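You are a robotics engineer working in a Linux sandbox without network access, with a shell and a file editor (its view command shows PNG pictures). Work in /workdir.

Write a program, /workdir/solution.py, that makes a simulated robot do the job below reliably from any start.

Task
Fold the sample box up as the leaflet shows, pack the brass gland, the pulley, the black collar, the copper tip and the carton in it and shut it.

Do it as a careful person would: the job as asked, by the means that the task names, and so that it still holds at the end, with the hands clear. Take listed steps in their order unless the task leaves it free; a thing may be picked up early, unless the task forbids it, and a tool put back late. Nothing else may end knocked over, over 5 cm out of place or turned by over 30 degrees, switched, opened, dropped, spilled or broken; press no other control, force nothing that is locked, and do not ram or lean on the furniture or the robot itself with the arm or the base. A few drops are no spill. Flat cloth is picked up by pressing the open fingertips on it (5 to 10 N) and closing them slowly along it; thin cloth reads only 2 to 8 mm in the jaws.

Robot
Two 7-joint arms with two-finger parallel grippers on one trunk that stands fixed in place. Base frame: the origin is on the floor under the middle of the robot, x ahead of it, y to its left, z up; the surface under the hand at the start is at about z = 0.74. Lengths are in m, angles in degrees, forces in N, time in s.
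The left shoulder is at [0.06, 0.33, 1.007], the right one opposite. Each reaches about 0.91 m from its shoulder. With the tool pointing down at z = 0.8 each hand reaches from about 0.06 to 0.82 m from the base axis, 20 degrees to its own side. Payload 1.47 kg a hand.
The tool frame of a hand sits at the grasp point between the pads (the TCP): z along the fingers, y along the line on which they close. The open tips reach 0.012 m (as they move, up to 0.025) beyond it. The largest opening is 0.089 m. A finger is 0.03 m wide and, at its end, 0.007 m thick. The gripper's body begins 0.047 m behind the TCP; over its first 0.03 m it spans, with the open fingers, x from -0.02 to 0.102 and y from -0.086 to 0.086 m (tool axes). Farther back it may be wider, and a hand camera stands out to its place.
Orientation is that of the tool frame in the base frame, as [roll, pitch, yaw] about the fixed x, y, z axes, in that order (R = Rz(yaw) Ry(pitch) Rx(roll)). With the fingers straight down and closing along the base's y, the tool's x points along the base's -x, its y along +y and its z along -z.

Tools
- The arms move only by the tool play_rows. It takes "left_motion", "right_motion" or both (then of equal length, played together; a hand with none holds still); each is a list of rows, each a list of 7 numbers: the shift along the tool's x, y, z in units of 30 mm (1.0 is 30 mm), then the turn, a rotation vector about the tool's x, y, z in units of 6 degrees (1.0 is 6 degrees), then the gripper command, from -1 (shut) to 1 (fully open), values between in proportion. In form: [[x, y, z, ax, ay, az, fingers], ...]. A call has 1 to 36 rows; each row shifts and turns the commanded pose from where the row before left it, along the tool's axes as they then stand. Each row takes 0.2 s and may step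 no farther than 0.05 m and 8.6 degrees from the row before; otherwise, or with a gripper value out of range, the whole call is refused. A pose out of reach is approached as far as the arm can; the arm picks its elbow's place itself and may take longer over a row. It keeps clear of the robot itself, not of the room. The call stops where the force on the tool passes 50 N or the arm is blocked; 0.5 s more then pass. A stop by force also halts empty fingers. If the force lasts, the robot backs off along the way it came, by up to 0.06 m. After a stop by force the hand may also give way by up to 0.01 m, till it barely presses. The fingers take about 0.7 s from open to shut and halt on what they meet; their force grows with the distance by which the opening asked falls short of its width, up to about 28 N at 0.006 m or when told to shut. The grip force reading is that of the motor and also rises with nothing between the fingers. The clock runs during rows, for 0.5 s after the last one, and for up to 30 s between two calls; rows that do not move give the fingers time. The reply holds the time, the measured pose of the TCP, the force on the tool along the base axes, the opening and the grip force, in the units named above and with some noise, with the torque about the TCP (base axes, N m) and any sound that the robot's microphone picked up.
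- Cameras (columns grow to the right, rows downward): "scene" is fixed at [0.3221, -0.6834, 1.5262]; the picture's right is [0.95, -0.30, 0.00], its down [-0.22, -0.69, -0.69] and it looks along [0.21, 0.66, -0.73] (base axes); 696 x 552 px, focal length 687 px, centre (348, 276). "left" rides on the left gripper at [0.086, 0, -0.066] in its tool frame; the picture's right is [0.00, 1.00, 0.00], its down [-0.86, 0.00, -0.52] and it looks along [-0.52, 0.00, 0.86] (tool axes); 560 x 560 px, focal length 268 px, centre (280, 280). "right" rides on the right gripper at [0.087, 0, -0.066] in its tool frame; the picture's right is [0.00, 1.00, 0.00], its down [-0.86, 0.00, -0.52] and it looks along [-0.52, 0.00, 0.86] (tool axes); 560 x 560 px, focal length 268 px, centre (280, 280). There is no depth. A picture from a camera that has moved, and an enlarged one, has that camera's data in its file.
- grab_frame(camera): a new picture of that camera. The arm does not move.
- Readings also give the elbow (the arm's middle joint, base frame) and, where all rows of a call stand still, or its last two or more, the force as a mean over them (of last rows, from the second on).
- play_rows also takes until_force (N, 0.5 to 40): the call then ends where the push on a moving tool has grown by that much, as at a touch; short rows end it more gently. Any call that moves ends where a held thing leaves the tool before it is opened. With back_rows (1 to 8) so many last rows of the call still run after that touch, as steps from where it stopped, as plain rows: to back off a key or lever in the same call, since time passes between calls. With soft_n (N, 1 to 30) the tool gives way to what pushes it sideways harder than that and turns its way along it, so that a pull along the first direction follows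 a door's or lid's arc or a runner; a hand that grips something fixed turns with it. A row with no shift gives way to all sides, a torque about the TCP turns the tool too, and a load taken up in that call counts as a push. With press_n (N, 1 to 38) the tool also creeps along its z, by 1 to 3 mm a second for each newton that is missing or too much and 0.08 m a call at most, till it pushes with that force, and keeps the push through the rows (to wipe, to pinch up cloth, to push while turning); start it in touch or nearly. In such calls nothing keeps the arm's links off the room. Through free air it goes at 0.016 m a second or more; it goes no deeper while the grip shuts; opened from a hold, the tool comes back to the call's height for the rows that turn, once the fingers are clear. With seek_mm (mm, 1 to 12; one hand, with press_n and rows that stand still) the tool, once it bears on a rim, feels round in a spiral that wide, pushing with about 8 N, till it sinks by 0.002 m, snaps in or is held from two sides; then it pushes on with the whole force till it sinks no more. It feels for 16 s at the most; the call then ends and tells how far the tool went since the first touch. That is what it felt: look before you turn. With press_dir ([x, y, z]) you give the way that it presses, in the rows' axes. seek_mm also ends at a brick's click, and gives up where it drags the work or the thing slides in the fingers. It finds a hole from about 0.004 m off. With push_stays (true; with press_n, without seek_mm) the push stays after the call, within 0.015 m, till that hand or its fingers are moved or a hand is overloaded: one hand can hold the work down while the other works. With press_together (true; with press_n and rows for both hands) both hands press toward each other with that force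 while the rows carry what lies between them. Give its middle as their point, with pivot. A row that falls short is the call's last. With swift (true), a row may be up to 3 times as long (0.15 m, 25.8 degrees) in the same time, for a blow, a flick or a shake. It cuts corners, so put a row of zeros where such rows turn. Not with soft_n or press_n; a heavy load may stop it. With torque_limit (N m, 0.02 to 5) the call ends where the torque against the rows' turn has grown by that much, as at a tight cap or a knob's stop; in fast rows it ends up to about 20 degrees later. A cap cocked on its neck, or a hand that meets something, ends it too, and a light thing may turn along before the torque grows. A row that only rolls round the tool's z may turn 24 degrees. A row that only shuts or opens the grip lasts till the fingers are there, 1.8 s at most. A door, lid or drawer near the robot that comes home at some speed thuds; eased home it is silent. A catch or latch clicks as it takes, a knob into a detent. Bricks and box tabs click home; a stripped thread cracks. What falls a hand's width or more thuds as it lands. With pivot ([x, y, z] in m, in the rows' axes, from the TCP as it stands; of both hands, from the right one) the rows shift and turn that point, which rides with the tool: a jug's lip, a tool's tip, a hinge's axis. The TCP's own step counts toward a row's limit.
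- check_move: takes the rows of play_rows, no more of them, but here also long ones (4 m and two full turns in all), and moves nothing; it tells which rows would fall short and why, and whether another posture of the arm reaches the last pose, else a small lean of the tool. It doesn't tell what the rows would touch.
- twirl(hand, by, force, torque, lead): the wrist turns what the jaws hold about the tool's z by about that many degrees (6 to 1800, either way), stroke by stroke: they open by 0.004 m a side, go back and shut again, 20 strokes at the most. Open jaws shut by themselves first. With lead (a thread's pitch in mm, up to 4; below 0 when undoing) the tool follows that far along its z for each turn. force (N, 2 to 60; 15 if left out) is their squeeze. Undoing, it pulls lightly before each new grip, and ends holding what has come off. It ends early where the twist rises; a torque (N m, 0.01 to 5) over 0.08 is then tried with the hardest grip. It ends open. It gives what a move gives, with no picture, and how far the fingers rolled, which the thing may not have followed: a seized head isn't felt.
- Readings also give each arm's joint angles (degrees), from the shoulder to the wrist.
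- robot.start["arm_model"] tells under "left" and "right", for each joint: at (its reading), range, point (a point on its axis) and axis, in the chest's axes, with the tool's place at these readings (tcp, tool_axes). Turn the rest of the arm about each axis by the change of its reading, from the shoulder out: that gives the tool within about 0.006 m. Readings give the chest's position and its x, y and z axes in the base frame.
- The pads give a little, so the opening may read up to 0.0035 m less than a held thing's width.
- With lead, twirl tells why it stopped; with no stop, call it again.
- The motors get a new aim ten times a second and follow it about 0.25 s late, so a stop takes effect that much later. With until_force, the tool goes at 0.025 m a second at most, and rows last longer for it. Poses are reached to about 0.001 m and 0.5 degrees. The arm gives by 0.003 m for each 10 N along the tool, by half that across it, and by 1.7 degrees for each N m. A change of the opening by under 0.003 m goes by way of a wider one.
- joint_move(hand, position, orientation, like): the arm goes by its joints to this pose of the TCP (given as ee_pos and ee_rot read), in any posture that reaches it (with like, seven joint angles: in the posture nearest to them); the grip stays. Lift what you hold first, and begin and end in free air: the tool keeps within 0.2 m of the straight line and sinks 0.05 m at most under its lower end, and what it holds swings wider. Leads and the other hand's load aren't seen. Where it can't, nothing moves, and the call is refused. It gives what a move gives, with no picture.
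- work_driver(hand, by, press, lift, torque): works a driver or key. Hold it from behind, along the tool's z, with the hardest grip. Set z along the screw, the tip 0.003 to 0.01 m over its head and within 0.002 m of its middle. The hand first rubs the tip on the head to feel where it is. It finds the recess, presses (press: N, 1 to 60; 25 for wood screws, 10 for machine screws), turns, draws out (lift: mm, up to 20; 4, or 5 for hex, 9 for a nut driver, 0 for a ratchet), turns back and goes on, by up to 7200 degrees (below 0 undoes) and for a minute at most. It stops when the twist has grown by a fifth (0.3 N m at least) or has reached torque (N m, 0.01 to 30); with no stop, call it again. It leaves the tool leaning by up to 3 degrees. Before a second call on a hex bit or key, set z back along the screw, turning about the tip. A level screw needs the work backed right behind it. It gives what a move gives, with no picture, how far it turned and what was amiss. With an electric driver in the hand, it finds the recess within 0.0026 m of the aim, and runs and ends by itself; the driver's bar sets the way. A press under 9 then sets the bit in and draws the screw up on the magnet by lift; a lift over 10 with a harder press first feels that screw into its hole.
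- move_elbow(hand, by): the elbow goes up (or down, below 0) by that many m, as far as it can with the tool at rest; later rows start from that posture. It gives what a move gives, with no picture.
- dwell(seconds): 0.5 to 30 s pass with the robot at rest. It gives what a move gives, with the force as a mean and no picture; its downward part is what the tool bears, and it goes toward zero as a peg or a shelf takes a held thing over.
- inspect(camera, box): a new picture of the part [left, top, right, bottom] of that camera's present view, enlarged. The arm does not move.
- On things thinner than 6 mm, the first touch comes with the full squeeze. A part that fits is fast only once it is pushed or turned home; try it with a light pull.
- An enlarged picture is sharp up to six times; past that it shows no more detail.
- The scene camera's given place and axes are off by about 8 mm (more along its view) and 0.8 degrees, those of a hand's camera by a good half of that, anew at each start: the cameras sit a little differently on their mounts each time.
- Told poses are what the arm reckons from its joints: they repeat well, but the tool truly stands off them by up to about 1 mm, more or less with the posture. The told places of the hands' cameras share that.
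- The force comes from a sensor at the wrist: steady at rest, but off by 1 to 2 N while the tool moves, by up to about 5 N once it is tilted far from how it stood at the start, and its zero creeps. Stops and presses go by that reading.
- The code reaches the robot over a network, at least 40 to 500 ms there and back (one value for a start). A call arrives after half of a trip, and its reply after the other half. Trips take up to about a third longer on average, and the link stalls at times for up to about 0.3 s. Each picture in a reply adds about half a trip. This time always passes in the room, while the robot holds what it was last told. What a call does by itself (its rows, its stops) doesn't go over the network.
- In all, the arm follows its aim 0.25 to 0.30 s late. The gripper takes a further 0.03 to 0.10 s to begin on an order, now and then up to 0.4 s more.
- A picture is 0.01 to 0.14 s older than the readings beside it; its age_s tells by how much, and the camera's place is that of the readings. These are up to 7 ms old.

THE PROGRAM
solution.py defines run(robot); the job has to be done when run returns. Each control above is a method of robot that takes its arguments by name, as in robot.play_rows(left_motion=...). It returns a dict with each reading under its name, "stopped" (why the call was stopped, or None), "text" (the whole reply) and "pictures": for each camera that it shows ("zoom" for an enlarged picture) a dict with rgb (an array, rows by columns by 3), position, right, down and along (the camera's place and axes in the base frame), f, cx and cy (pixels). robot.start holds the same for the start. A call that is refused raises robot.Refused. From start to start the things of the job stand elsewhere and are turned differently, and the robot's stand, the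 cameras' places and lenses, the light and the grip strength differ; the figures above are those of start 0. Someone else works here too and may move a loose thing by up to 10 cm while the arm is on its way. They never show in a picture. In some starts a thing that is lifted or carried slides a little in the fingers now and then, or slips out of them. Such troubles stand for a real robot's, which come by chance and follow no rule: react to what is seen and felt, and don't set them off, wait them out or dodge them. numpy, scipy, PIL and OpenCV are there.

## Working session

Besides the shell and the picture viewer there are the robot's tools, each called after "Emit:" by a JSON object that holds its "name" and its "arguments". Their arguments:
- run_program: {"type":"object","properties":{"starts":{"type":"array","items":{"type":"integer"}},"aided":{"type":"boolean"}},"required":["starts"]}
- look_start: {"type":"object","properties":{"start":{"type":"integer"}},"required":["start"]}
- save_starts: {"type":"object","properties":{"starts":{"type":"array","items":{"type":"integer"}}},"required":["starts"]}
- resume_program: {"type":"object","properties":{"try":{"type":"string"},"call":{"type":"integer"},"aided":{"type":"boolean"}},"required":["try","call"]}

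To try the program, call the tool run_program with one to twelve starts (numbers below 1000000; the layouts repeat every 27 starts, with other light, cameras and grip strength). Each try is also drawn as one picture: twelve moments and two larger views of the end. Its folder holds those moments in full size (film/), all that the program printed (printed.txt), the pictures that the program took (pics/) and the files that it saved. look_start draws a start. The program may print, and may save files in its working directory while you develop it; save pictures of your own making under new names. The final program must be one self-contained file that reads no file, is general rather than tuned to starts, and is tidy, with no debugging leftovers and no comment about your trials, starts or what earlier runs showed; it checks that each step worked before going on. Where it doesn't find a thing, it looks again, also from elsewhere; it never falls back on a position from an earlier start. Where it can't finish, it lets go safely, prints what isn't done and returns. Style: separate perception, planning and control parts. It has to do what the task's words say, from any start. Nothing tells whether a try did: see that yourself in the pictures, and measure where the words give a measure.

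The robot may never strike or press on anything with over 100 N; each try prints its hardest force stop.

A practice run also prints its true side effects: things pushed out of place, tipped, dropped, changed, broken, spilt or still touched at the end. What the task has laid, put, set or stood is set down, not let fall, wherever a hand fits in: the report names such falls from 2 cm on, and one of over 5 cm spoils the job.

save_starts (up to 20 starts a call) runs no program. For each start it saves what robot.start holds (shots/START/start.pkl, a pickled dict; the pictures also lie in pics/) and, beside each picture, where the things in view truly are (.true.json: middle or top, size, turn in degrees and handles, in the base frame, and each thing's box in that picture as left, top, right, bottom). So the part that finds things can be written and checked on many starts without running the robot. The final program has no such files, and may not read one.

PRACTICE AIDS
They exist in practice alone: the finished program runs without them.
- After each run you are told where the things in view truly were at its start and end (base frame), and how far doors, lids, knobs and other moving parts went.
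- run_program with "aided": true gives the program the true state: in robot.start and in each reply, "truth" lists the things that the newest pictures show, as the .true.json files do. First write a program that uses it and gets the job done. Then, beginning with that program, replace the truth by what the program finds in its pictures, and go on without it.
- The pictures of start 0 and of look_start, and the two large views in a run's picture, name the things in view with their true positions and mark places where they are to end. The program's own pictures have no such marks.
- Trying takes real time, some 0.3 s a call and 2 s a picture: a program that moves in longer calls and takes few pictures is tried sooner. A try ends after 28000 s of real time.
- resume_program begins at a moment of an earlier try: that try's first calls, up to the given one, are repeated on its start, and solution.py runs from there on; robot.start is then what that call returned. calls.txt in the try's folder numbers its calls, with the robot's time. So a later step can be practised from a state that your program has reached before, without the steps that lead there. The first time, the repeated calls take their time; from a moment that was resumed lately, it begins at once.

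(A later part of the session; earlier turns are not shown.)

```bash
cd /workdir && grep -n "PRINT\|STEP\|===" runs/111_start6/log.txt | cut -c1-160 | head -50; awk '/tilt/{print NR": "$0; exit}' runs/111_start6/log.txt | cut -c1-200
```

```text
335:PRINT pack the pulley: dropped pulley
374:PRINT pack the carton: dropped carton
408:PRINT pack the black collar: dropped collar
453:PRINT pack the brass gland: dropped  gland
508:PRINT pack the copper tip: dropped er tip
582:PRINT pack the copper tip: the box is not found
592:PRINT while taking the hands clear: the box is not found
610:PRINT pack the copper tip: the box is not found
620:PRINT while taking the hands clear: the box is not found
638:PRINT pack the copper tip: the box is not found
648:PRINT while taking the hands clear: the box is not found
669:PRINT pack the copper tip: the box is not found
679:PRINT while taking the hands clear: the box is not found
697:PRINT pack the copper tip: the box is not found
707:PRINT while taking the hands clear: the box is not found
725:PRINT pack the copper tip: the box is not found
735:PRINT while taking the hands clear: the box is not found
753:PRINT pack the copper tip: the box is not found
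763:PRINT while taking the hands clear: the box is not found
781:PRINT pack the copper tip: the box is not found
791:PRINT while taking the hands clear: the box is not found
809:PRINT pack the copper tip: the box is not found
819:PRINT while taking the hands clear: the box is not found
820:PRINT FAILED at 18 pack the copper tip
10:    SPOT pulley True [670.1 413.6  -0. ]  n49 a1.00 err [ 3.1  0.6 -0. ] tilt 0
```

```bash
cd /workdir && sed -n 495,582p runs/111_start6/log.txt | cut -c1-230
```

```text
475 882s move_elbow right [75.2, -9.6, -65.8, 102.3, -8.9, 81.8, 11.0] 
476 884s joint_move right [13.3, -3.7, -9.1, 102.5, -0.9, 81.0, 4.3] 
477 887s R(199,-257,75)g53.3 J[14,32,-1,95,1,53,-2]    box(-1,-1;1.0)  
   SPOT copper tip True [ 645.1 -191.     0. ]  n50 a0.90 err [3.1 0.  0. ] tilt 0
479 889s R(205,-256,57)g53.5    box(-1,-1;1.0)  
480 892s R(204,-256,12)g53.3    box(-1,-1;1.0)  
481 893s R(204,-256,10)g28.1    box(-1,-1;1.0)  
482 894s R(204,-256,10)g28.1    box(-1,-1;1.0)  
483 895s R(204,-255,67)g28.1 F(-0,-0,-2)    box(-1,-1;1.0) held[-2.7 -1.  -5.4] t0 
484 898s R(10,-166,68)g28.1    box(-1,-1;1.2) held[-2.3 -0.6 -5.5] t0 
   MOVED copper tip [-48.  65. -58.] tilt 0
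485 900s R(-2,-64,68)g40.1    box(-1,-1;1.2)  
INJECT copper tip [  3. -98.  67.] speed 34 landed [ -41. -102.   15.] t0
PRINT pack the copper tip: dropped er tip
486 901s L(-114,328,179)g60.0    box(-1,-1;1.2)  
487 902s R(-1,-64,150)g40.1    box(-1,-1;1.2)  
488 904s L(-114,328,179)g60.0 R(-1,-130,151)g40.1    box(-1,-1;1.2)  
489 909s L(46,114,168)g88.1 R(45,-115,168)g85.9    box(-1,-1;1.0)  
   FIT True a [0.74] [446.1  69.4  -1.2] {'back wall': 23, 'left wing': 82, 'right wing': 89, 'flap': 49}  box(-1,-1;1.0)
492 914s L(-113,328,179)g60.0    box(-1,-1;1.2)  
493 915s R(45,-115,168)g85.9    box(-1,-1;1.2)  
494 921s R(-2,-64,75)g52.8    box(-1,-1;1.2)  
   SPOT copper tip False False  n430 a0.74
496 923s L(-113,328,320)g60.0 R(-1,-64,321)g53.3    box(-1,-1;1.2)  
497 925s L(101,157,328)g88.8 R(111,-292,327)g88.8    box(-1,-1;1.2)  
500 931s L(101,158,328)g88.8 R(111,-292,327)g88.8    box(-1,-1;1.2)  
503 933s L(-109,154,327)g88.8 R(-99,-297,327)g88.8    box(-1,-1;1.0)  
   SPOT copper tip True [405.4 -34.9   0. ]  n15 a0.52 err [ 1.4 -0.9  0. ] tilt 0
506 940s L(-113,328,179)g61.9    box(-1,-1;1.0)  
507 941s R(-99,-296,327)g88.8    box(-1,-1;1.0)  
508 947s R(-38,-105,75)g54.0 J[-68,-29,105,128,38,50,13]    box(-1,-1;1.2)  
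509 948s R(-39,-105,200)g54.0    box(-1,-1;1.2)  
510 950s R(82,-368,319)g56.9 J[-60,-7,59,102,6,81,-2]    box(-1,-1;1.2)  
511 951s move_elbow right [-59.7, -7.4, 59.5, 102.3, 6.2, 81.4, -1.5] 
512 953s joint_move right [-2.1, -3.6, 5.5, 102.4, 0.4, 81.1, 3.2] 
513 956s R(-39,-106,73)g54.0 J[15,9,26,130,-6,42,45]    box(-1,-1;1.1)  
   SPOT copper tip True [408.4 -34.9   0. ]  n14 a0.29 err [ 4.4 -0.9 -0. ] tilt 0
515 959s R(-35,-105,56)g54.0    box(-1,-1;1.2)  
516 961s R(-35,-106,12)g54.0    box(-1,-1;1.2)  
517 967s R(-35,-105,9)g30.7    box(-1,-3;1.2)  
518 973s R(-35,-105,9)g30.7 F(-0,1,1)    box(-1,-3;1.2)  
   MOVED sample box [-1. -3. 51.] tilt 3
   MOVED brass gland [ 0. -1. 52.] tilt 3
   MOVED pulley [ 0. -2. 49.] tilt 177
   MOVED black collar [-1. -2. 48.] tilt 3
   MOVED carton [-1. -2. 52.] tilt 3
519 974s R(-36,-107,66)g30.7 F(-0,0,-6)    box(-2,-6;1.0 tilt3) held[-4.   1.1 -5.3] t2 
   MOVED sample box [-108.  116.   -1.] tilt 3
   MOVED brass gland [-56. 117.   0.] tilt 3
   MOVED pulley [-130.   82.    0.] tilt 177
   MOVED black collar [-163.  136.    0.] tilt 3
   MOVED carton [-90. 175.  -1.] tilt 3
520 979s R(-14,65,65)g30.7 F(0,0,-5)    box(-112,107;87.2 tilt3) held[-3.8  0.8 -4.8] t2 
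   MOVED sample box [  0.   2. -51.] tilt 2
   MOVED brass gland [  0.   1. -53.] tilt 2
   MOVED pulley [  0.   2. -51.] tilt 178
   MOVED black collar [  1.   1. -50.] tilt 2
   MOVED carton [  0.   2. -51.] tilt 2
521 983s R(-14,66,10)g30.7 F(1,2,6) touch   box(-112,109;86.2 tilt2) held[-3.   0.4 -5.6] t1 
522 984s R(-15,65,11)g38.4 F(-2,1,6)    box(-109,107;88.2 tilt13)  
   MOVED sample box [ 6. -9. 16.] tilt 19
   MOVED brass gland [ 3. -6. 22.] tilt 19
   MOVED pulley [ 5. -6. 16.] tilt 161
   MOVED copper tip [ 3. -4. 28.] tilt 4
   MOVED carton [ 7. -7. 12.] tilt 19
523 985s R(-13,65,40)g39.6 F(-0,-0,2)    box(-103,98;87.2 tilt19)  
   MOVED sample box [  3. -48.  41.] tilt 53
   MOVED brass gland [-36.  -2.   6.] tilt 53
   MOVED pulley [-22. -23.   9.] tilt 127
   MOVED black collar [ -1. -48.   4.] tilt 53
   MOVED copper tip [  0. -15.  59.] tilt 20
   MOVED carton [  0. -39.  13.] tilt 53
524 986s R(-14,65,101)g39.1   rbe=87 bw=51 box(-99,51;91.2 tilt53)  
   MOVED sample box [-199.  105. -523.] tilt 123
   MOVED brass gland [-125.  152. -767.] tilt 0
   MOVED pulley [ -79.   -6. -738.] tilt 90
   MOVED black collar [ 115.   97. -730.] tilt 90
   MOVED copper tip [130.  62. -88.] tilt 90
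   MOVED carton [ -97.  236. -767.] tilt 0
525 989s L(-113,328,179)g61.9 R(-13,-130,137)g37.7 F(1,-0,4)    box(-300,151;-34.8 tilt123)  heard: thud, thud, thud 
   MOVED sample box [13. -9. -4.] tilt 129
526 994s L(44,115,167)g88.1 J[-80,-46,84,121,48,73,72] R(45,-114,166)g85.7    box(-287,143;-34.8 tilt129)  
529 997s L(45,115,320)g88.1 R(45,-114,320)g85.7    box(-286,142;-34.8 tilt131)  
530 1000s L(100,158,328)g88.1 R(110,-291,328)g88.8    box(-286,142;-34.8 tilt132)  
533 1006s L(100,157,327)g88.1 J[-113,-8,121,93,7,83,-173] R(111,-291,328)g88.8    box(-286,142;-34.8 tilt133)  
536 1008s L(-110,154,327)g88.1 J[-117,42,152,129,-18,89,-139] R(-100,-296,328)g88.8    box(-285,142;-34.8 tilt133)  
   FIT False a [0.0, 0.0, 0.0] [446.1  69.4  -1.2] {'back wall': 23, 'left wing': 82, 'right wing': 89, 'flap': 49}  box(-286,142;-34.8 tilt133)
PRINT pack the copper tip: the box is not found
```

```bash
cd /workdir && cat src/3_perception.py
```

```text
# ======================================================================================================
# Perception
# ======================================================================================================

CELL = 3.0
PILED = 20
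Table = namedtuple("Table", "near far right left obstacles")
Fit = namedtuple("Fit", "values count agreement error")
Sighting = namedtuple("Sighting", "agreement place angles")


class Grid:
    """A raster of the table's plane: rows along x, columns along y."""

    def __init__(self, x0, x1, y0, y1, cell=CELL):
        self.origin, self.cell = vec(x0, y0), cell
        self.x, self.y = np.meshgrid(np.arange(x0, x1, cell), np.arange(y0, y1, cell), indexing="ij")

    @classmethod
    def around(cls, xy, radius, cell=CELL):
        radius = cell * round(radius / cell)
        return cls(xy[0] - radius, xy[0] + radius + cell / 2, xy[1] - radius, xy[1] + radius + cell / 2, cell)

    def points(self, height):
        return np.stack([self.x, self.y, np.full(self.x.shape, TABLE_Z + height)], -1)

    def fill(self, outlines):
        return filled(self.x.shape, [((np.asarray(o)[:, :2] - self.origin) / self.cell)[:, ::-1] for o in outlines])


def filled(shape, point_sets):
    """A mask of the convex hulls of sets of (column, row) points."""
    mask = np.zeros(shape, np.uint8)
    for points in point_sets:
        hull = cv2.convexHull(np.round(np.clip(points, -4000, 4000) * 16).astype(np.int32))
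        cv2.fillConvexPoly(mask, hull, 1, shift=4)
    return mask


def grown(mask, radius):
    return cv2.dilate(mask.astype(np.uint8), cv2.getStructuringElement(cv2.MORPH_ELLIPSE, (2 * radius + 1,) * 2)) > 0


def sample(image, pixels):
    pixels = np.nan_to_num(pixels, nan=-9).astype(np.float32)
    return cv2.remap(image.astype(np.float32), pixels[..., 0], pixels[..., 1], cv2.INTER_LINEAR)


class Eye:
    """What is learnt about one hand's camera: the error of its mount, and how it renders table and card."""

    def __init__(self):
        self.mount = np.zeros(6)
        self.table = self.card = self.grey = None

    def learn_colours(self, views):
        grid = Grid(450, 800, -450, 450, 8)
        tints = np.vstack([view.on_plane(view.tint, grid, 0)[view.on_plane(view.clear, grid, 0) > 0.99]
                           for view in views])
        self.table = np.median(tints[tints[:, 0] < np.median(tints[:, 0]) + 0.1], axis=0)
        self.card, self.grey = self.table + (0.49, -0.27, 0.03), self.table + (0.3, 0.03, 0)
        for radius in (0.2, 0.1):
            alike = np.linalg.norm((tints - self.card)[:, :2], axis=1) < radius
            if alike.sum() > 50:
                self.card = np.median(tints[alike], axis=0)


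class View:
    """One picture of a hand's camera. `screens` are solids that hide the scene: the grippers."""

    def __init__(self, picture, eye, screens):
        self.eye, self.focal = eye, picture["f"]
        self.centre = vec(picture["cx"], picture["cy"]) - 0.5
        self.position = np.array(picture["position"]) * 1000
        self.axes = np.array([picture["right"], picture["down"], picture["along"]])
        light = np.log(cv2.GaussianBlur(picture["rgb"].astype(np.float32), (0, 0), 0.8) + 4)
        self.tint = np.dstack([light[..., 0] - light[..., 1], light[..., 2] - light[..., 1], light[..., 1]])
        self.shape = self.tint.shape[:2]
        self.clear = ~grown(self.silhouette(screens), 12)

    def project(self, points, mount=None):
        mount = self.eye.mount if mount is None else mount
        local = ((points - self.position) @ self.axes.T - mount[:3]) @ Rotation.from_rotvec(
            np.radians(mount[3:])).as_matrix()
        depth = np.where(local[..., 2:] > 10, local[..., 2:], np.nan)
        return self.centre + self.focal * local[..., :2] / depth

    def silhouette(self, solids):
        corners = [self.project(solid) for solid in solids]
        corners = [c[~np.isnan(c[:, 0])] for c in corners]
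        return filled(self.shape, [c for c in corners if len(c) > 2])

    def on_plane(self, image, grid, height):
        return sample(image, self.project(grid.points(height)))

    def distance(self, tint):
        return np.linalg.norm(self.tint[..., :2] - tint[:2], axis=-1)

    def is_table(self):
        return (self.distance(self.eye.table) < 0.14) & (self.tint[..., 2] > self.eye.table[2] - 1.0) & self.clear

    def card_score(self):
        """1 on card, -1 on the table or, away from it, on the grey room; 0 on anything else."""
        def against(ground):
            axis = (self.eye.card - ground)[:2]
            offset = self.tint[..., :2] - (self.eye.card + ground)[:2] / 2
            along = offset @ axis * 2 / (axis @ axis)
            across = np.abs(offset @ vec(-axis[1], axis[0])) / np.linalg.norm(axis)
            return np.clip(along, -1, 1) * ((across < 0.15) & (np.abs(along) < 2.2))
        return np.where(grown(self.is_table(), 12), against(self.eye.table), against(self.eye.grey)) * self.clear

    def thing_score(self, ground):
        """-1 on what has the ground's tint, 1 on anything else."""
        dark = ground[2] - self.tint[..., 2]
        return np.clip(np.maximum((self.distance(ground) - 0.18) / 0.1, (dark - 0.85) / 0.25), -1, 1) * self.clear

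    def part_score(self, name):
        """1 where no known colour is nearer than that part's, down to 0 where one is clearly nearer."""
        grey, tints = self.eye.grey, [part.tint for part in PARTS.values()]
        tints += [(*(ground - grey)[:2], -1.3, 0.2) for ground in (self.eye.table, self.eye.card)]
        red, blue, light = np.moveaxis(self.tint - grey, -1, 0)
        misses = np.array([(red - r) ** 2 + (blue - b) ** 2 + 0.1 * (light - np.clip(light, low, high)) ** 2
                           for r, b, low, high in tints])
        return np.clip(1 - (misses[list(PARTS).index(name)] - misses.min(0)) / 0.04, 0, 1) * self.clear


def outline_edges(view, solids, score, search):
    """Walks round the solids' silhouette and finds where `score` steps from 1 to -1 across it.

    Gives, for each point found: the two corners it lies between and how far along, the outward normal, and
    the pixel of the step; also the share of the points looked at for which a step was found."""
    covered = view.silhouette(solids)
    rows, first = [], 0
    for solid in solids:
        corners = view.project(solid)
        if not np.isnan(corners).any():
            hull = cv2.convexHull(corners.astype(np.float32), returnPoints=False)[:, 0]
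            for a, b in zip(hull, np.roll(hull, -1)):
                side = corners[b] - corners[a]
                length = np.linalg.norm(side)
                if 1.5 < length < 3000:
                    normal = vec(side[1], -side[0]) / length
                    normal *= np.sign(normal @ (corners[a] - corners.mean(0)))
                    count = int(length / 5) + 1
                    rows += [(first + a, first + b, (k + 0.5) / count, *normal) for k in range(count)]
        first += len(solid)
    if not rows:
        return np.zeros((0, 7)), 0.0
    rows = np.array(rows)
    pixels = view.project(edge_points(solids, rows))
    steps = np.arange(-search - 3, search + 3.1, 0.5)
    lines = pixels[:, None] + steps[None, :, None] * rows[:, None, 3:5]
    profile = sample(score, lines)
    outer = sample(covered, lines)[:, (steps > 1.6) & (steps < 5)].max(1) < 0.5
    outer &= (np.abs(profile) > 0.3).mean(1) > 0.7
    means = cv2.blur(profile, (5, 1))
    inside, outside = means[:, 2:-10], means[:, 10:-2]
    steps = steps[6:-6]
    best = np.argmax(np.minimum(inside, 0.7) - np.maximum(outside, -0.7) - 0.3 * np.abs(profile[:, 6:-6])
                     - 0.1 * np.abs(steps) / search, axis=1)
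    index = np.arange(len(rows))
    found = outer & (inside[index, best] > 0.35) & (outside[index, best] < -0.35)
    before, here, after = (profile[index, best + 6 + k] for k in (-1, 0, 1))
    shift = steps[best] + np.clip(here / np.maximum(before - after, 0.1), -0.7, 0.7)
    edges = np.column_stack([rows, pixels + shift[:, None] * rows[:, 3:5]])
    return edges[found], found.sum() / max(outer.sum(), 1)


def edge_points(solids, edges):
    corners, along = np.vstack(solids), edges[:, 2:3]
    return corners[edges[:, 0].astype(int)] * (1 - along) + corners[edges[:, 1].astype(int)] * along


def fit_outline(views, scores, model, start, spread, searches):
    """Adjusts a model's values until its silhouette lies on the edges in the views.

    model(values) gives the solids and, for each view, its camera's mount."""
    start = values = np.array(start, float)
    for search in searches:
        solids, mounts = model(values)
        for view, mount in zip(views, mounts):
            view.eye.mount = mount
        edges, shares = zip(*[outline_edges(view, solids, score, search) for view, score in zip(views, scores)])

        def misses(trial):
            solids, mounts = model(trial)
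            return np.concatenate([((view.project(edge_points(solids, e), mount) - e[:, 5:7]) * e[:, 3:5]).sum(1)
                                   for view, e, mount in zip(views, edges, mounts)] + [(trial - start) / spread])
        values = least_squares(misses, values, loss="cauchy", f_scale=max(0.7, search / 4), max_nfev=12).x
    errors = np.abs(misses(values)[:-len(start)])
    counts = [len(e) for e in edges]
    if not len(errors):
        return Fit(values, 0, 0.0, np.inf)
    return Fit(values, len(errors), np.mean(errors < 1.5) * np.average(shares, weights=counts), errors.mean())


def best_match(grid, image, template_of, yaws, allowed=True):
    """The allowed place at which a turned template, centred on its middle cell, correlates best with the image."""
    best = (-np.inf, None)
    for yaw in yaws:
        response = allowed * cv2.filter2D(image.astype(np.float32), -1, template_of(yaw).astype(np.float32),
                                          borderType=cv2.BORDER_REPLICATE)
        cell = np.unravel_index(np.argmax(response), response.shape)
        if response[cell] > best[0]:
            best = response[cell], Place(grid.x[cell], grid.y[cell], yaw)
    return best


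def fused(views, images, grid, height):
    """The mean of the views' images on a level plane."""
    seen = sum(view.on_plane(view.clear, grid, height) for view in views)
    return sum(view.on_plane(image, grid, height) for view, image in zip(views, images)) / np.maximum(seen, 1)


def search_box(views, folds, yaws=range(0, 360, 3)):
    """The box's rough place anywhere on the table, by its outline from above; None if nothing matches."""
    grid, stamp = Grid(60, 1100, -700, 700, 5), Grid.around((0, 0), 320, 5)
    solids = joined(box_solids(folds))
    card = fused(views, [view.card_score() for view in views], grid, CARD)

    def template(yaw):
        inside = stamp.fill([Place(0, 0, yaw).to_base(solid) for solid in solids]) > 0
        return (2.0 * inside - grown(inside, 3)) / inside.sum()
    score, place = best_match(grid, card, template, yaws)
    return place if score > 0.4 else None


def fit_box(views, place, folds, loose=(), searches=(16, 8, 4, 3)):
    """Refines the box's place and the angles of the `loose` creases."""
    mounts = [view.eye.mount for view in views]

    def model(values):
        solids = joined(box_solids({**folds, **dict(zip(loose, values[3:]))}))
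        return [Place(*values[:3]).to_base(solid) for solid in solids], mounts
    fit = fit_outline(views, [view.card_score() for view in views], model, [*place, *(folds[n] for n in loose)],
                      [6, 6, 3] + [6] * len(loose), searches)
    return Place(*fit.values[:3]), dict(zip(loose, fit.values[3:])), fit


def measure_fold(views, place, folds, name):
    """The angle of one crease at which the box covers most card and least table; in doubt, the expected one."""
    scores = [view.card_score() for view in views]

    def merit(angle):
        solids = [place.to_base(solid) for solid in joined(box_solids({**folds, name: angle}))]
        return (sum(score[view.silhouette(solids) > 0].sum() for view, score in zip(views, scores))
                - 2 * abs(angle - folds.get(name, 0)))
    return max(range(0, 109, 4), key=merit)


def sight_box(views, rough, folds, springy, unknown):
    """Fits the box from a rough place on. Springy creases stand about as thought, unknown ones at any angle."""
    if rough is None:
        return Sighting(0.0, None, {})
    place, folds = fit_box(views, rough, folds, searches=(16, 8))[0], dict(folds)
    for name in unknown:
        folds[name] = measure_fold(views, place, folds, name)
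    place, angles, fit = fit_box(views, place, folds, sorted({*springy, *unknown}))
    return Sighting(fit.agreement * (fit.count > 40), place._replace(yaw=wrap(place.yaw)), angles)


def calibrate(views, place, doubt):
    """Finds the flat blank's place together with the errors of the cameras' mounts."""
    eyes = list(dict.fromkeys(view.eye for view in views))
    solids = joined(box_solids({}))

    def model(values):
        mounts = dict(zip(eyes, values[3:].reshape(-1, 6)))
        return [Place(*values[:3]).to_base(solid) for solid in solids], [mounts[view.eye] for view in views]
    fit = fit_outline(views, [view.card_score() for view in views], model,
                      np.concatenate([place] + [eye.mount for eye in eyes]),
                      [20, 20, 10] + ([doubt] * 3 + [doubt / 8] * 3) * len(eyes), (16, 10, 5, 3, 3))
    for eye, mount in zip(eyes, fit.values[3:].reshape(-1, 6)):
        eye.mount = mount
    return Place(*fit.values[:3]), fit


def find_table(views, blank):
    """The table's rims, and the outlines of large things that stand on it."""
    grid = Grid(100, 1200, -800, 800, 4)
    votes = [view.on_plane(view.is_table(), grid, 0) > 0.5 for view in views]
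    seen = sum(view.on_plane(view.clear, grid, 0) > 0.99 for view in views)
    _, labels, stats, _ = cv2.connectedComponentsWithStats(
        cv2.morphologyEx((sum(votes) > 0.4 * seen).astype(np.uint8), cv2.MORPH_OPEN, np.ones((5, 5))))
    top = np.isin(labels, 1 + np.flatnonzero(stats[1:, cv2.CC_STAT_AREA] > 1000))
    if top.sum() < 10000:
        return None
    columns, rows = top.sum(0) > 20, top.sum(1) > 20
    near = np.percentile(np.where(top, grid.x, np.inf).min(0)[columns], 35)
    far = np.percentile(np.where(top, grid.x, -np.inf).max(0)[columns], 75)
    right = np.percentile(np.where(top, grid.y, np.inf).min(1)[rows], 20)
    left = np.percentile(np.where(top, grid.y, -np.inf).max(1)[rows], 80)
    hidden = (seen > 0) & (sum(votes) == 0) & ~grown(grid.fill(map(blank.to_base, joined(box_solids({})))), 2)
    hidden &= (grid.x > near + 20) & (grid.x < far - 30) & (grid.y > right + 20) & (grid.y < left - 20)
    cores = cv2.morphologyEx(hidden.astype(np.uint8), cv2.MORPH_OPEN, np.ones((19, 19)))
    count, labels = cv2.connectedComponents(cores)
    obstacles = []
    for k in range(1, count):
        whole = hidden & grown(labels == k, 8)
        obstacles.append(cv2.convexHull(np.float32([grid.x[whole], grid.y[whole]]).T)[:, 0].astype(float))
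    return Table(near, far, right, left, obstacles)


def search_part(views, name, grid, table, others, fallen=False):
    """A part's rough place, by its colour and size (None if it isn't there), and how far `others` raise it:
    a part that has fallen may lean against another one or lie on it."""
    part, scores = PARTS[name], [view.part_score(name) for view in views]
    stamp, taken = Grid.around((0, 0), 48, grid.cell), grid.fill(others) > 0
    allowed = grid.fill([rectangle(table.near, table.far - 60, table.right + 40, table.left - 40)]) > 0
    allowed &= ~grown(grid.fill(table.obstacles), 3)
    beside = grown(taken, round(part.width / 2 / grid.cell) - 2)
    levels = {0: ~beside, PILED / 2: beside & ~taken, PILED: taken} if fallen else {0: True}

    def template(yaw):
        inside = stamp.fill([Place(0, 0, yaw).to_base(prism(part.outline, 0, 0))]) > 0
        ring = grown(inside, round(12 / grid.cell)) & ~inside
        inside &= np.hypot(stamp.x, stamp.y) >= part.bore / 2
        return inside / inside.sum() - ring / ring.sum()

    def match(lift):
        colour = fused(views, scores, grid, part.face + lift) * (fallen or ~grown(taken, 1))
        return *best_match(grid, colour, template, np.arange(0, part.period or 1, 7.5), allowed & levels[lift]), lift
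    score, place, lift = max(map(match, levels), key=lambda found: found[0] - 0.002 * found[2])
    return (place, lift) if score > 0.45 else (None, 0)


def fit_part(view, name, place, floor=0.0):
    """Refines a part's place in a view from nearly above it. Blur may make the part look a little larger or smaller."""
    score, period = view.thing_score(view.eye.card if floor else view.eye.table), PARTS[name].period

    def model(values):
        solids = part_solids(name, Place(*values[:3]), floor)
        middle, size = solids[0].mean(0), 1 + 0.05 * np.tanh(values[3])
        return [middle + size * (solid - middle) for solid in solids], [view.eye.mount]
    fits = [fit_outline([view], [score], model, [*place.xy, place.yaw + turned, 0], [8, 8, 15 if period else 0.01, 0.5],
                        (8, 4, 3)) for turned in ((0, -20, 20) if period else (0,))]
    fit = max(fits, key=lambda fit: fit.agreement - 0.2 * fit.error)
    return Place(*fit.values[:3]), fit
```

```bash
cd /workdir && cat dev/inject.py dev/drop.py; cat dev/shim.py | head -150
```

```text
def where(job,name):
    sp=job.arms.robot; t=sp.T.get(name)
    return f"{sp.true_box().to_local(np.array(t['centre'])*1000).round()} t{t['tilt']}" if t else 'unseen'
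_pd=Job.put_down; _dropped=set(); _rng=[]
def put_down(self,hand,name,way,pose):
    if not _rng: _rng.append(np.random.default_rng(int(1e4*sum(self.arms.robot.start['left_ee_pos']))+SEED))
    if hand.frame is ROOM or name in _dropped or not way: return _pd(self,hand,name,way,pose)
    _dropped.add(name); gap=hand.aim.gap; a=self.arms
    P=[raised(p,CARRY_HEIGHT+GRIP_HEIGHT[name])._replace(gap=gap) for p in [hand.aim,*way,pose]]
    d=P[-1].tcp-P[-2].tcp; n=np.linalg.norm(d); d/=n; s=_rng[0].uniform(55,n); sp=_rng[0].uniform(5,40)
    at=lambda k,g:Pose(P[-2].tcp+min(s+k*sp,n)*d,P[-1].axes,g)
    hand.travel(*P[:-1],at(-2,gap)); a.carrying=None
    hand.move(at(-1,gap),at(0,gap+20),at(1,gap+20),at(1,gap+20),stride=50)
    self.scene.parts[name]=Place(*hand.frame.to_base(tip_of(hand.pose))[:2],hand.frame.yaw+lean_and_heading(hand.pose.axes)[1])
    L('INJECT',name,tip_of(at(0,gap)).round(),'speed',round(sp),'landed',where(self,name))
    raise Slipped('dropped '+name[-6:])
Job.put_down=put_down
_sl=Job.shut_lid
def shut_lid(self): L('PACKED',*[f'{n[-6:]} {where(self,n)};' for n in PARTS]); _sl(self)
Job.shut_lid=shut_lid
def where(job,name):
    sp=job.arms.robot; t=sp.T.get(name)
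    if not t: return 'unseen'
    return f"{sp.true_box().to_local(np.array(t['centre'])*1000).round()} t{t['tilt']}"
def drops(job,name,side,points):
    sc=job.scene; a=job.arms; res=[]; pr=globals()['print']; msgs=[]
    def pr2(*x,**k):
        if 'file' not in k: msgs.append(str(x[0]).split(': ',1)[-1])
        else: return _print(*x,**k)
        _print('PRINT',*x,file=_log)
    globals()['print']=pr2
    for u,v,speed in points:
        L(f'#### drop {name} at',u,v,speed,'call',a.robot.n); msgs.clear()
        try:
            job.unwind()
            g=job.approach(name); hand=Hand(a,g.hand,sc.box); pose=plan_packing(g.hand,name,sc.box,sc.other_parts(name)); job.pick(name,g); gap=hand.aim.gap
            P=lambda vv,gp: raised(pose._replace(tcp=vec(u,vv,0)),CARRY_HEIGHT+GRIP_HEIGHT[name])._replace(gap=gp)
            hand.travel(*[raised(p,CARRY_HEIGHT+GRIP_HEIGHT[name])._replace(gap=gap) for p in way_into_box(hand.aim,pose)],P(v+side*2*speed,gap))
            a.carrying=None
            hand.move(P(v+side*speed,gap),P(v,gap),P(v-side*speed,gap+14),P(v-side*speed,gap+14),stride=50)
            sc.parts[name]=Place(*sc.box.to_base((u,v-side*speed,0))[:2],sc.parts[name].yaw)
        except Trouble as e: msgs.append('SETUP '+str(e))
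        job.packed.discard(name); job.recover(); w0=where(job,name)
        ok=job.carry_out('pack',partial(job.pack,name))
        res.append(f"RES {name} {(u,v,speed)} landed {w0} -> {ok} {where(job,name)} {msgs}"); L(res[-1])
        if not ok: break
    L('END',*[f'{n}: {where(job,n)};' for n in PARTS])
    globals()['print']=pr


# ---- dev shim ----
import pickle, os, sys, time, traceback
np.set_printoptions(precision=1,suppress=True,linewidth=220)
_M={}; exec(open('/workdir/dev/model.py').read(),_M) if False else exec(MODEL_SRC,_M)
_log=open('log.txt','w',buffering=1)
def L(*a): print(*a,file=_log)
_print=print
def print(*a,**k):
    _print(*a,**k)
    if 'file' not in k: _print('PRINT',*a,file=_log)
    if sys.exc_info()[0] and not isinstance(sys.exc_info()[1],Trouble): L(traceback.format_exc())
class Spy:
    def __init__(s,r,n): s.r=r; s.n=n; s.start=r.start; s.Refused=r.Refused; s.T={}; s.job=None; s.ways={}; s.seen={}; s.pressing=False; s.see(r.start); s.shown={}
    def see(s,o):
        if o.get('truth'):
            s.T={k:t for k,t in s.T.items() if k=='sample box'}
            for t in o['truth']:
                s.T[t['name']]=t; n=t['name']
                if n in PARTS or n=='sample box':
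                    c=np.array(t['centre'])*1000; old=s.seen.get(n); s.seen[n]=c
                    if old is not None and np.linalg.norm(c-old)>15 and not (s.job and (s.job.arms.carrying==n or n=='sample box' and s.pressing)): L('   MOVED',n,c-old,'tilt',t['tilt'])
    def true_box(s):
        T=s.T; b=T.get('sample box')
        if not b: return None
        yaw=b['yaw']+90
        for n1,n2,k in(('left side','right side',-90),('back wall','front wall',0)):
            if 'sample box '+n1 in T and 'sample box '+n2 in T:
                d=np.array(T['sample box '+n1]['pivot'])-T['sample box '+n2]['pivot']; y=heading(d)+k
                if abs(wrap(y-yaw))<1.2: yaw=yaw+wrap(y-yaw)/2
        return Place(b['centre'][0]*1000,b['centre'][1]*1000,yaw)
    def state(s):
        tb=s.true_box(); sc=s.job.scene; out=''
        if tb and sc.box:
            sh=lambda n:''.join(w[0] for w in n[11:].split())
            now={sh(n):round(t['now']) for n,t in s.T.items() if 'now' in t}
            out=' '.join(f'{k}={v}' for k,v in now.items() if abs(v-s.shown.get(k,0))>=2); s.shown.update({k:v for k,v in now.items() if abs(v-s.shown.get(k,0))>=2})
            d=sc.box.to_local(tb.to_base(np.zeros(3))); b=s.T['sample box']
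            out+=f" box({d[0]:.0f},{d[1]:.0f};{wrap(tb.yaw-sc.box.yaw):.1f}"+(f" tilt{b['tilt']}" if b['tilt'] else '')+')'
        return out
    def joints(s,h,o):
        J=np.array(o[h+'_joint angles']); old=s.shown.get(h,J*0)
        if abs(J[2]-old[2])<30 and not(np.abs(J[[0,2,4,6]]).max()>170 and np.abs(J-old).max()>20): return ''
        s.shown[h]=J; return ' J'+str([round(x) for x in J]).replace(' ','')
    def __getattr__(s,name):
        f=getattr(s.r,name)
        def call(**kw):
            s.n+=1; s.pressing='press_n' in kw or name=='play_rows' and 0<s.job.arms.reply['right_finger_gap']<.02 and s.job.arms.reply['right_gripper_force']>10; o=f(**kw); s.see(o)
            if name=='play_rows':
                a=s.job.arms; fr=s.job.scene.box if s.job.station else ROOM; hs=[h for h in HANDS if h+'_motion' in kw]
                W_={h:s.ways[h] if h in hs else [a.measured(h)] for h in HANDS}; n=max(map(len,W_.values()))
                cl=min(_M['clearance'](*[W_[h][min(k,len(W_[h])-1)] for h in HANDS]) for k in range(n))
                a.reply=o; parts=[]
                for h in hs:
                    H=Hand(a,h,fr); F=H.force
                    parts.append(f"{h[0].upper()}({','.join('%.0f'%x for x in tip_of(H.pose))})g{H.pose.gap:.1f}"+(f" F({','.join('%.0f'%x for x in F)})" if np.linalg.norm(F)>1.5 else '')+s.joints(h,o))
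                extra=[l[:150] for l in o['text'].split('\n') if not re.match(r'(left|right)(_| joints allow)|chest|time_s|stop',l)]
                st=o['stopped'] or ''; st='touch' if 'as much' in st else 'LEFT-TOOL' if 'held thing' in st else st[:90]
                held=''
                if a.carrying in s.T:
                    t=s.T[a.carrying]; P=a.measured(hs[0]); held=f"held{(np.array(t['centre'])*1000-tip_of(P))@P.axes} t{t['tilt']}"
                L(s.n,'%.0fs'%o['time_s'],*parts,st,'P%d'%kw['press_n'] if 'press_n' in kw else '',s.state(),held,*extra,f'!!CLEAR {cl:.0f}' if cl<8 else '')
            elif name in('move_elbow','joint_move'): L(s.n,'%.0fs'%o['time_s'],name,kw['hand'],o[kw['hand']+'_joint angles'],o['stopped'] or '')
            return o
        return call
def _spy_methods():
    wr=within_reach
    def wr2(hand,pose):
        p=wr(hand,pose); a=np.degrees(np.arccos(min(1,p.axes[:,2]@pose.axes[:,2])))
        if a>1: L('   LEAN',hand,round(a))
        return p
    globals()['within_reach']=wr2
    rows=Arms.rows
    def rows2(self,hand,way): self.robot.ways[hand]=way; return rows(self,hand,way)
    Arms.rows=rows2
    lb=Scene.locate_box
    def lb2(self,views,creases=()):
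        _last['ag']=[]; ok=False
        try: lb(self,views,creases); ok=True
        finally: L('   FIT',ok,'a',_last['ag'],vec(*self.box),{k:round(v) for k,v in self.folds.items() if k in self.springy},self.arms.robot.state())
    Scene.locate_box=lb2
    sp_=Scene.spot
    def spot2(self,name,views,near=None):
        ok=sp_(self,name,views,near); sp=self.arms.robot; p=self.parts.get(name); f=_last['fit']; t=sp.T.get(name)
        L('   SPOT',name,ok,ok and vec(*p),'lift %d'%self.lifts[name] if ok and self.lifts[name] else '',f'n{f.count} a{f.agreement:.2f}',*( ['err',vec(p.x-t['centre'][0]*1000,p.y-t['centre'][1]*1000,wrap(p.yaw-t['yaw']-30*('gland' in name),PARTS[name].period or .001)),'tilt',t['tilt']] if t and ok else [])); return ok
    Scene.spot=spot2
_last={}
_fo=fit_outline
def fit_outline(*a,**k): _last['fit']=_fo(*a,**k); return _last['fit']
_fp=fit_part
def fit_part(*a,**k): r=_fp(*a,**k); _last['fit']=r[1]; return r
_sb=sight_box
def sight_box(*a): r=_sb(*a); _last['ag'].append(round(float(r.agreement),2)); return r
_cal=calibrate
def calibrate(views,place,doubt):
    p,f=_cal(views,place,doubt); L('   CAL',vec(*p),f'n{f.count} a{f.agreement:.2f}',np.round(f.values[3:],2).tolist()); return p,f
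_spy_methods()
def _dump(job,k):
    sc=job.scene; a=job.arms
    plain=lambda x:{n:tuple(v) for n,v in x.items()}
    st=dict(k=k,n=a.robot.n,aim=plain(a.aim),zero=a.force_zero,eyes={h:vars(e) for h,e in sc.eyes.items()},table=sc.table and tuple(sc.table),box=sc.box and tuple(sc.box),folds=sc.folds,parts=plain(sc.parts),lifts=sc.lifts,fallen=sc.fallen,springy=sc.springy,
        stations=job.stations and [(tuple(s.place),tuple(s.lookout),s.area) for s in job.stations],station=job.station and (tuple(job.station.place),tuple(job.station.lookout),job.station.area),
        extra={n:v for n,v in vars(job).items() if n not in('arms','scene','stations','station')})
    pickle.dump(st,open(f'state{k}.pkl','wb'))
def _load(job,st):
    sc=job.scene; a=job.arms
    a.aim={h:Pose(*v) for h,v in st['aim'].items()}; a.force_zero=st['zero']
    for h in HANDS: vars(sc.eyes[h]).update({'grey':st['eyes'][h]['table']+(0.3,0.03,0),**st['eyes'][h]} if st['eyes'][h]['table'] is not None else {})
    sc.table=st['table'] and Table(*st['table']); sc.box=st['box'] and Place(*st['box']); sc.folds=st['folds']; sc.parts={n:Place(*v) for n,v in st['parts'].items()}; sc.springy=st['springy']; sc.lifts=st.get('lifts') or {n:0 for n in sc.parts}; sc.fallen=st.get('fallen',set())
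    S=lambda s:Station(Place(*s[0]),Lookout(*s[1]) if type(s[1]) is tuple else s[1],s[2])
    job.stations=st['stations'] and [S(s) for s in st['stations']]; job.station=st['station'] and S(st['station']); vars(job).update(st['extra'])
    if job.station: job.station=[s for s in job.stations if s.lookout==job.station.lookout][0]
    if st['k']<14 and job.station and 'left_ee_pos' in a.reply: sc.last_views=[sc.view(h) for h in HANDS]
    if job.stations and type(job.stations[0].lookout) is int:
        k=[s.lookout for s in job.stations].index(job.station.lookout) if job.station else None; old=job.stations
        job.stations=choose_stations(sc.table,old[0].place); job.stations[0]=job.stations[0]._replace(place=old[0].place); job.station=job.station and job.stations[k]
def run(robot):
    st=pickle.loads(STATE) if STATE else None
    if 'left_ee_pos' not in robot.start: robot.start=robot.dwell(seconds=0.5); st['n']+=1
    spy=Spy(robot,st['n'] if st else 0); job=spy.job=Job(spy); k0=0
    if st: _load(job,st); k0=st['k']
    if 'experiment' in globals():
        k0=experiment(job)
        if k0 is None: return
    steps=job.steps()
    for k in range(k0,min(len(steps),STOP)):
        _dump(job,k); L(f'## {k} {steps[k][0]} (resume at call {spy.n})')
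        try: ok=job.carry_out(*steps[k])
        except Exception: L(traceback.format_exc()); raise
        if k==0 and ok: L('   table',vec(*job.scene.table[:4]),'stations',[vec(*s.place) for s in job.stations],'obst',[(o.min(0),o.max(0)) for o in job.scene.table.obstacles])
        if not ok: print('FAILED at',k,steps[k][0]); break
    else: _dump(job,k+1); L(f'## {k+1} end (resume at call {spy.n})'); print('reached',k+1)
    if STOP>len(steps): job.leave()
def snap(job,name,pt=(0,0,30),size=260,cam='scene'):
    from PIL import Image
    r=job.arms.robot; p=r.grab_frame(camera=cam)['pictures'][cam] if cam!='scene' or 'scene' not in _last else _last['scene']; _last[cam]=p
    q=(job.scene.box.to_base(pt)/1000-p['position'])@np.array([p['right'],p['down'],p['along']]).T; c=vec(p['cx'],p['cy'])+p['f']*q[:2]/q[2]; h=p['f']*size/2000/q[2]
    z=r.inspect(camera=cam,box=[int(np.clip(x,0,550 if cam!="scene" or i%2 else 690)) for i,x in enumerate((c[0]-h,c[1]-h,c[0]+h,c[1]+h))])['pictures']['zoom']; Image.fromarray(z['rgb']).save(name+'.png')
def resync(job,n,hands=HANDS):
    a=job.arms; a.robot.n=n
    for h in hands: a.aim[h]=a.measured(h)
```

```bash
cd /workdir && grep -n "PRINT\|INJECT\|^## " runs/111_start26/log.txt | cut -c1-150 | sed -n 8,60p; grep -n "^## 9" runs/111_start26/log.txt; sed -n "/^## 9/,/^## 10/p" runs/111_start26/log.txt | cut -c1-250
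```

```text
182:## 7 lock the front wall (resume at call 183)
207:## 8 pull the box nearer (resume at call 208)
223:## 9 fold the back wall (resume at call 224)
231:PRINT fold the back wall: stopped in row 4 (left hand): the force on the tool passed its limit at 50 N (the readings are from after the stop); the
257:## 10 fold the left wing (resume at call 256)
292:## 11 fold the right wing (resume at call 289)
322:## 12 fold the flap (resume at call 317)
351:## 13 set the box ready for packing (resume at call 344)
362:## 14 pack the pulley (resume at call 355)
375:INJECT pulley [-25.  -7.  64.] speed 17 landed [-22.   2.  13.] t0
376:PRINT pack the pulley: dropped pulley
406:## 15 pack the carton (resume at call 397)
419:INJECT carton [ 27. -39.  64.] speed 37 landed [ 35. -50.  21.] t90
420:PRINT pack the carton: dropped carton
446:## 16 pack the black collar (resume at call 434)
458:INJECT black collar [14. 99. 63.] speed 40 landed [ 16. 115.   9.] t0
459:PRINT pack the black collar: dropped collar
491:PRINT pack the black collar: not seen in the box: carton
517:PRINT pack the black collar: not seen in the box: carton
548:PRINT pack the black collar: not seen in the box: carton
573:PRINT pack the black collar: not seen in the box: carton
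595:## 17 pack the brass gland (resume at call 575)
607:INJECT brass gland [ 2. 40. 62.] speed 25 landed [ 5. 55. 16.] t0
608:PRINT pack the brass gland: dropped  gland
641:## 18 pack the copper tip (resume at call 616)
654:INJECT copper tip [ -6. -94.  67.] speed 13 landed [  17. -105.   14.] t90
655:PRINT pack the copper tip: dropped er tip
676:PRINT pack the copper tip: the fingers touch something beside the copper tip
698:PRINT pack the copper tip: the fingers touch something beside the copper tip
715:PRINT pack the copper tip: the fingers touch something beside the copper tip
732:PRINT pack the copper tip: the fingers touch something beside the copper tip
754:PRINT pack the copper tip: the fingers touch something beside the copper tip
771:PRINT pack the copper tip: the fingers touch something beside the copper tip
788:PRINT pack the copper tip: the fingers touch something beside the copper tip
810:PRINT pack the copper tip: the fingers touch something beside the copper tip
832:PRINT pack the copper tip: the fingers touch something beside the copper tip
838:PRINT FAILED at 18 pack the copper tip
223:## 9 fold the back wall (resume at call 224)
## 9 fold the back wall (resume at call 224)
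225 473s L(26,131,130)g3.2    box(-1,-0;-0.1)  
226 474s L(23,130,130)g0.0    box(-1,-0;-0.1)  
227 482s L(21,96,93)g22.8 J[26,-21,-28,164,-37,15,-69]    box(-1,-0;0.1)  
228 485s L(20,87,84)g28.8    box(-1,-0;0.1)  
229 487s L(32,87,24)g28.8    box(-1,-0;0.1)  
230 488s L(32,87,24)g3.2    box(-2,-0;-0.1)  
231 492s L(34,89,17)g2.8 F(-1,0,3) J[-42,5,38,156,-61,3,-124] stopped in row 4 (left hand): the force on the tool passed its limit at 50 N (the readings  ls=92 iw=95 box(2,3;-0.6)  
PRINT fold the back wall: stopped in row 4 (left hand): the force on the tool passed its limit at 50 N (the readings are from after the stop); the commanded pose is now the measured one
232 493s L(36,88,16)g16.8    box(2,3;-0.8)  
233 496s L(34,88,149)g16.8 J[50,-32,-44,154,-42,38,-142]    box(2,3;-0.8)  
234 498s R(127,-150,166)g85.6    box(2,3;-0.8)  
235 506s L(35,120,150)g16.8 J[-5,-25,8,157,3,29,93] R(127,-150,166)g85.6    box(2,3;-0.7)  
236 509s L(35,131,150)g16.8 R(127,-150,166)g85.6    box(2,3;-0.7)  
237 517s L(127,150,167)g86.0 R(130,-150,166)g85.6    box(2,3;-0.7)  
238 518s L(130,151,167)g86.0 R(130,-150,166)g85.6    box(2,3;-0.7)  
   FIT True a [0.91] [416.2 202.   -0.2] {'back wall': 0}  box(-0,1;-0.6)
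241 529s L(25,131,131)g8.0    box(-0,1;-0.6)  
242 530s L(23,130,130)g0.0    box(-0,1;-0.6)  
243 538s L(22,96,90)g22.8 J[30,-20,-33,164,-40,14,-68]    box(-0,1;-0.7)  
244 542s L(21,87,80)g28.8    box(-0,1;-0.7)  
245 543s L(33,87,24)g28.8    box(-0,1;-0.7)  
246 545s L(33,87,24)g2.8    box(-0,1;-0.0 tilt1)  
   MOVED sample box [62. -2. 69.] tilt 82
247 549s L(87,85,43)g2.8 F(1,0,2) J[2,73,4,40,1,127,-175]   lbe=93 bw=80 box(62,-1;0.7 tilt82)  
   MOVED sample box [-66.   1. -64.] tilt 4
248 553s L(32,86,26)g2.8 F(1,1,5) J[-91,32,85,154,-96,26,-103]   ls=90 bw=32 box(-4,-0;-0.0 tilt4)  
249 556s L(32,86,26)g30.0    box(-5,-0;-0.0)  
250 557s L(10,87,79)g30.0    box(-5,-0;-0.0)  
251 565s L(10,118,134)g30.0 J[-149,34,145,163,-39,29,115] R(128,-151,166)g85.6    box(-5,-0;0.2)  
252 568s L(9,129,134)g30.0 J[-175,30,173,165,-5,23,176] R(128,-151,166)g85.6    box(-5,-0;0.2)  left hand out of reach, approached as far as the arm can: row 12 (row 12: joint 1, 3, 7 at its end (1 is at the shoulder); short by 0.0 m and 7.0 degr 
253 576s L(128,139,166)g86.0 J[-76,36,87,116,-41,68,-59] R(129,-150,166)g85.6    box(-5,-0;0.0)  
254 577s L(131,150,166)g86.0 R(129,-150,166)g85.6    box(-5,-0;0.0)  
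   FIT True a [0.86] [411.5 201.   -0. ] {'back wall': 31}  box(-0,1;-0.1)
## 10 fold the left wing (resume at call 256)
```

```bash
cd /workdir && grep -n "PRINT\|INJECT\|force stop\|passed\|^## 1[4-9]" runs/111_start20/log.txt | cut -c1-200 | head -30
```

```text
49:48 87s L(450,218,3)g0.0 F(-1,0,1) R(466,-6,3)g0.0 stopped in row 6 (left hand): the force on the tool passed its limit at 50 N (the readings P12  box(6,9;-4.5)  
323:## 14 pack the pulley (resume at call 316)
336:INJECT pulley [-10.  72.  64.] speed 26 landed [-17. 165.  10.] t180
337:PRINT pack the pulley: dropped pulley
367:## 15 pack the carton (resume at call 358)
380:INJECT carton [ 27. -86.  64.] speed 37 landed [  25. -125.   11.] t0
381:PRINT pack the carton: dropped carton
396:PRINT pack the carton: the fingers touch something beside the carton
408:PRINT pack the carton: the fingers touch something beside the carton
420:PRINT pack the carton: the fingers touch something beside the carton
432:PRINT pack the carton: the fingers touch something beside the carton
449:PRINT pack the carton: the fingers touch something beside the carton
461:PRINT pack the carton: the fingers touch something beside the carton
473:PRINT pack the carton: the fingers touch something beside the carton
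485:PRINT pack the carton: the fingers touch something beside the carton
497:PRINT pack the carton: the fingers touch something beside the carton
503:PRINT FAILED at 15 pack the carton
```

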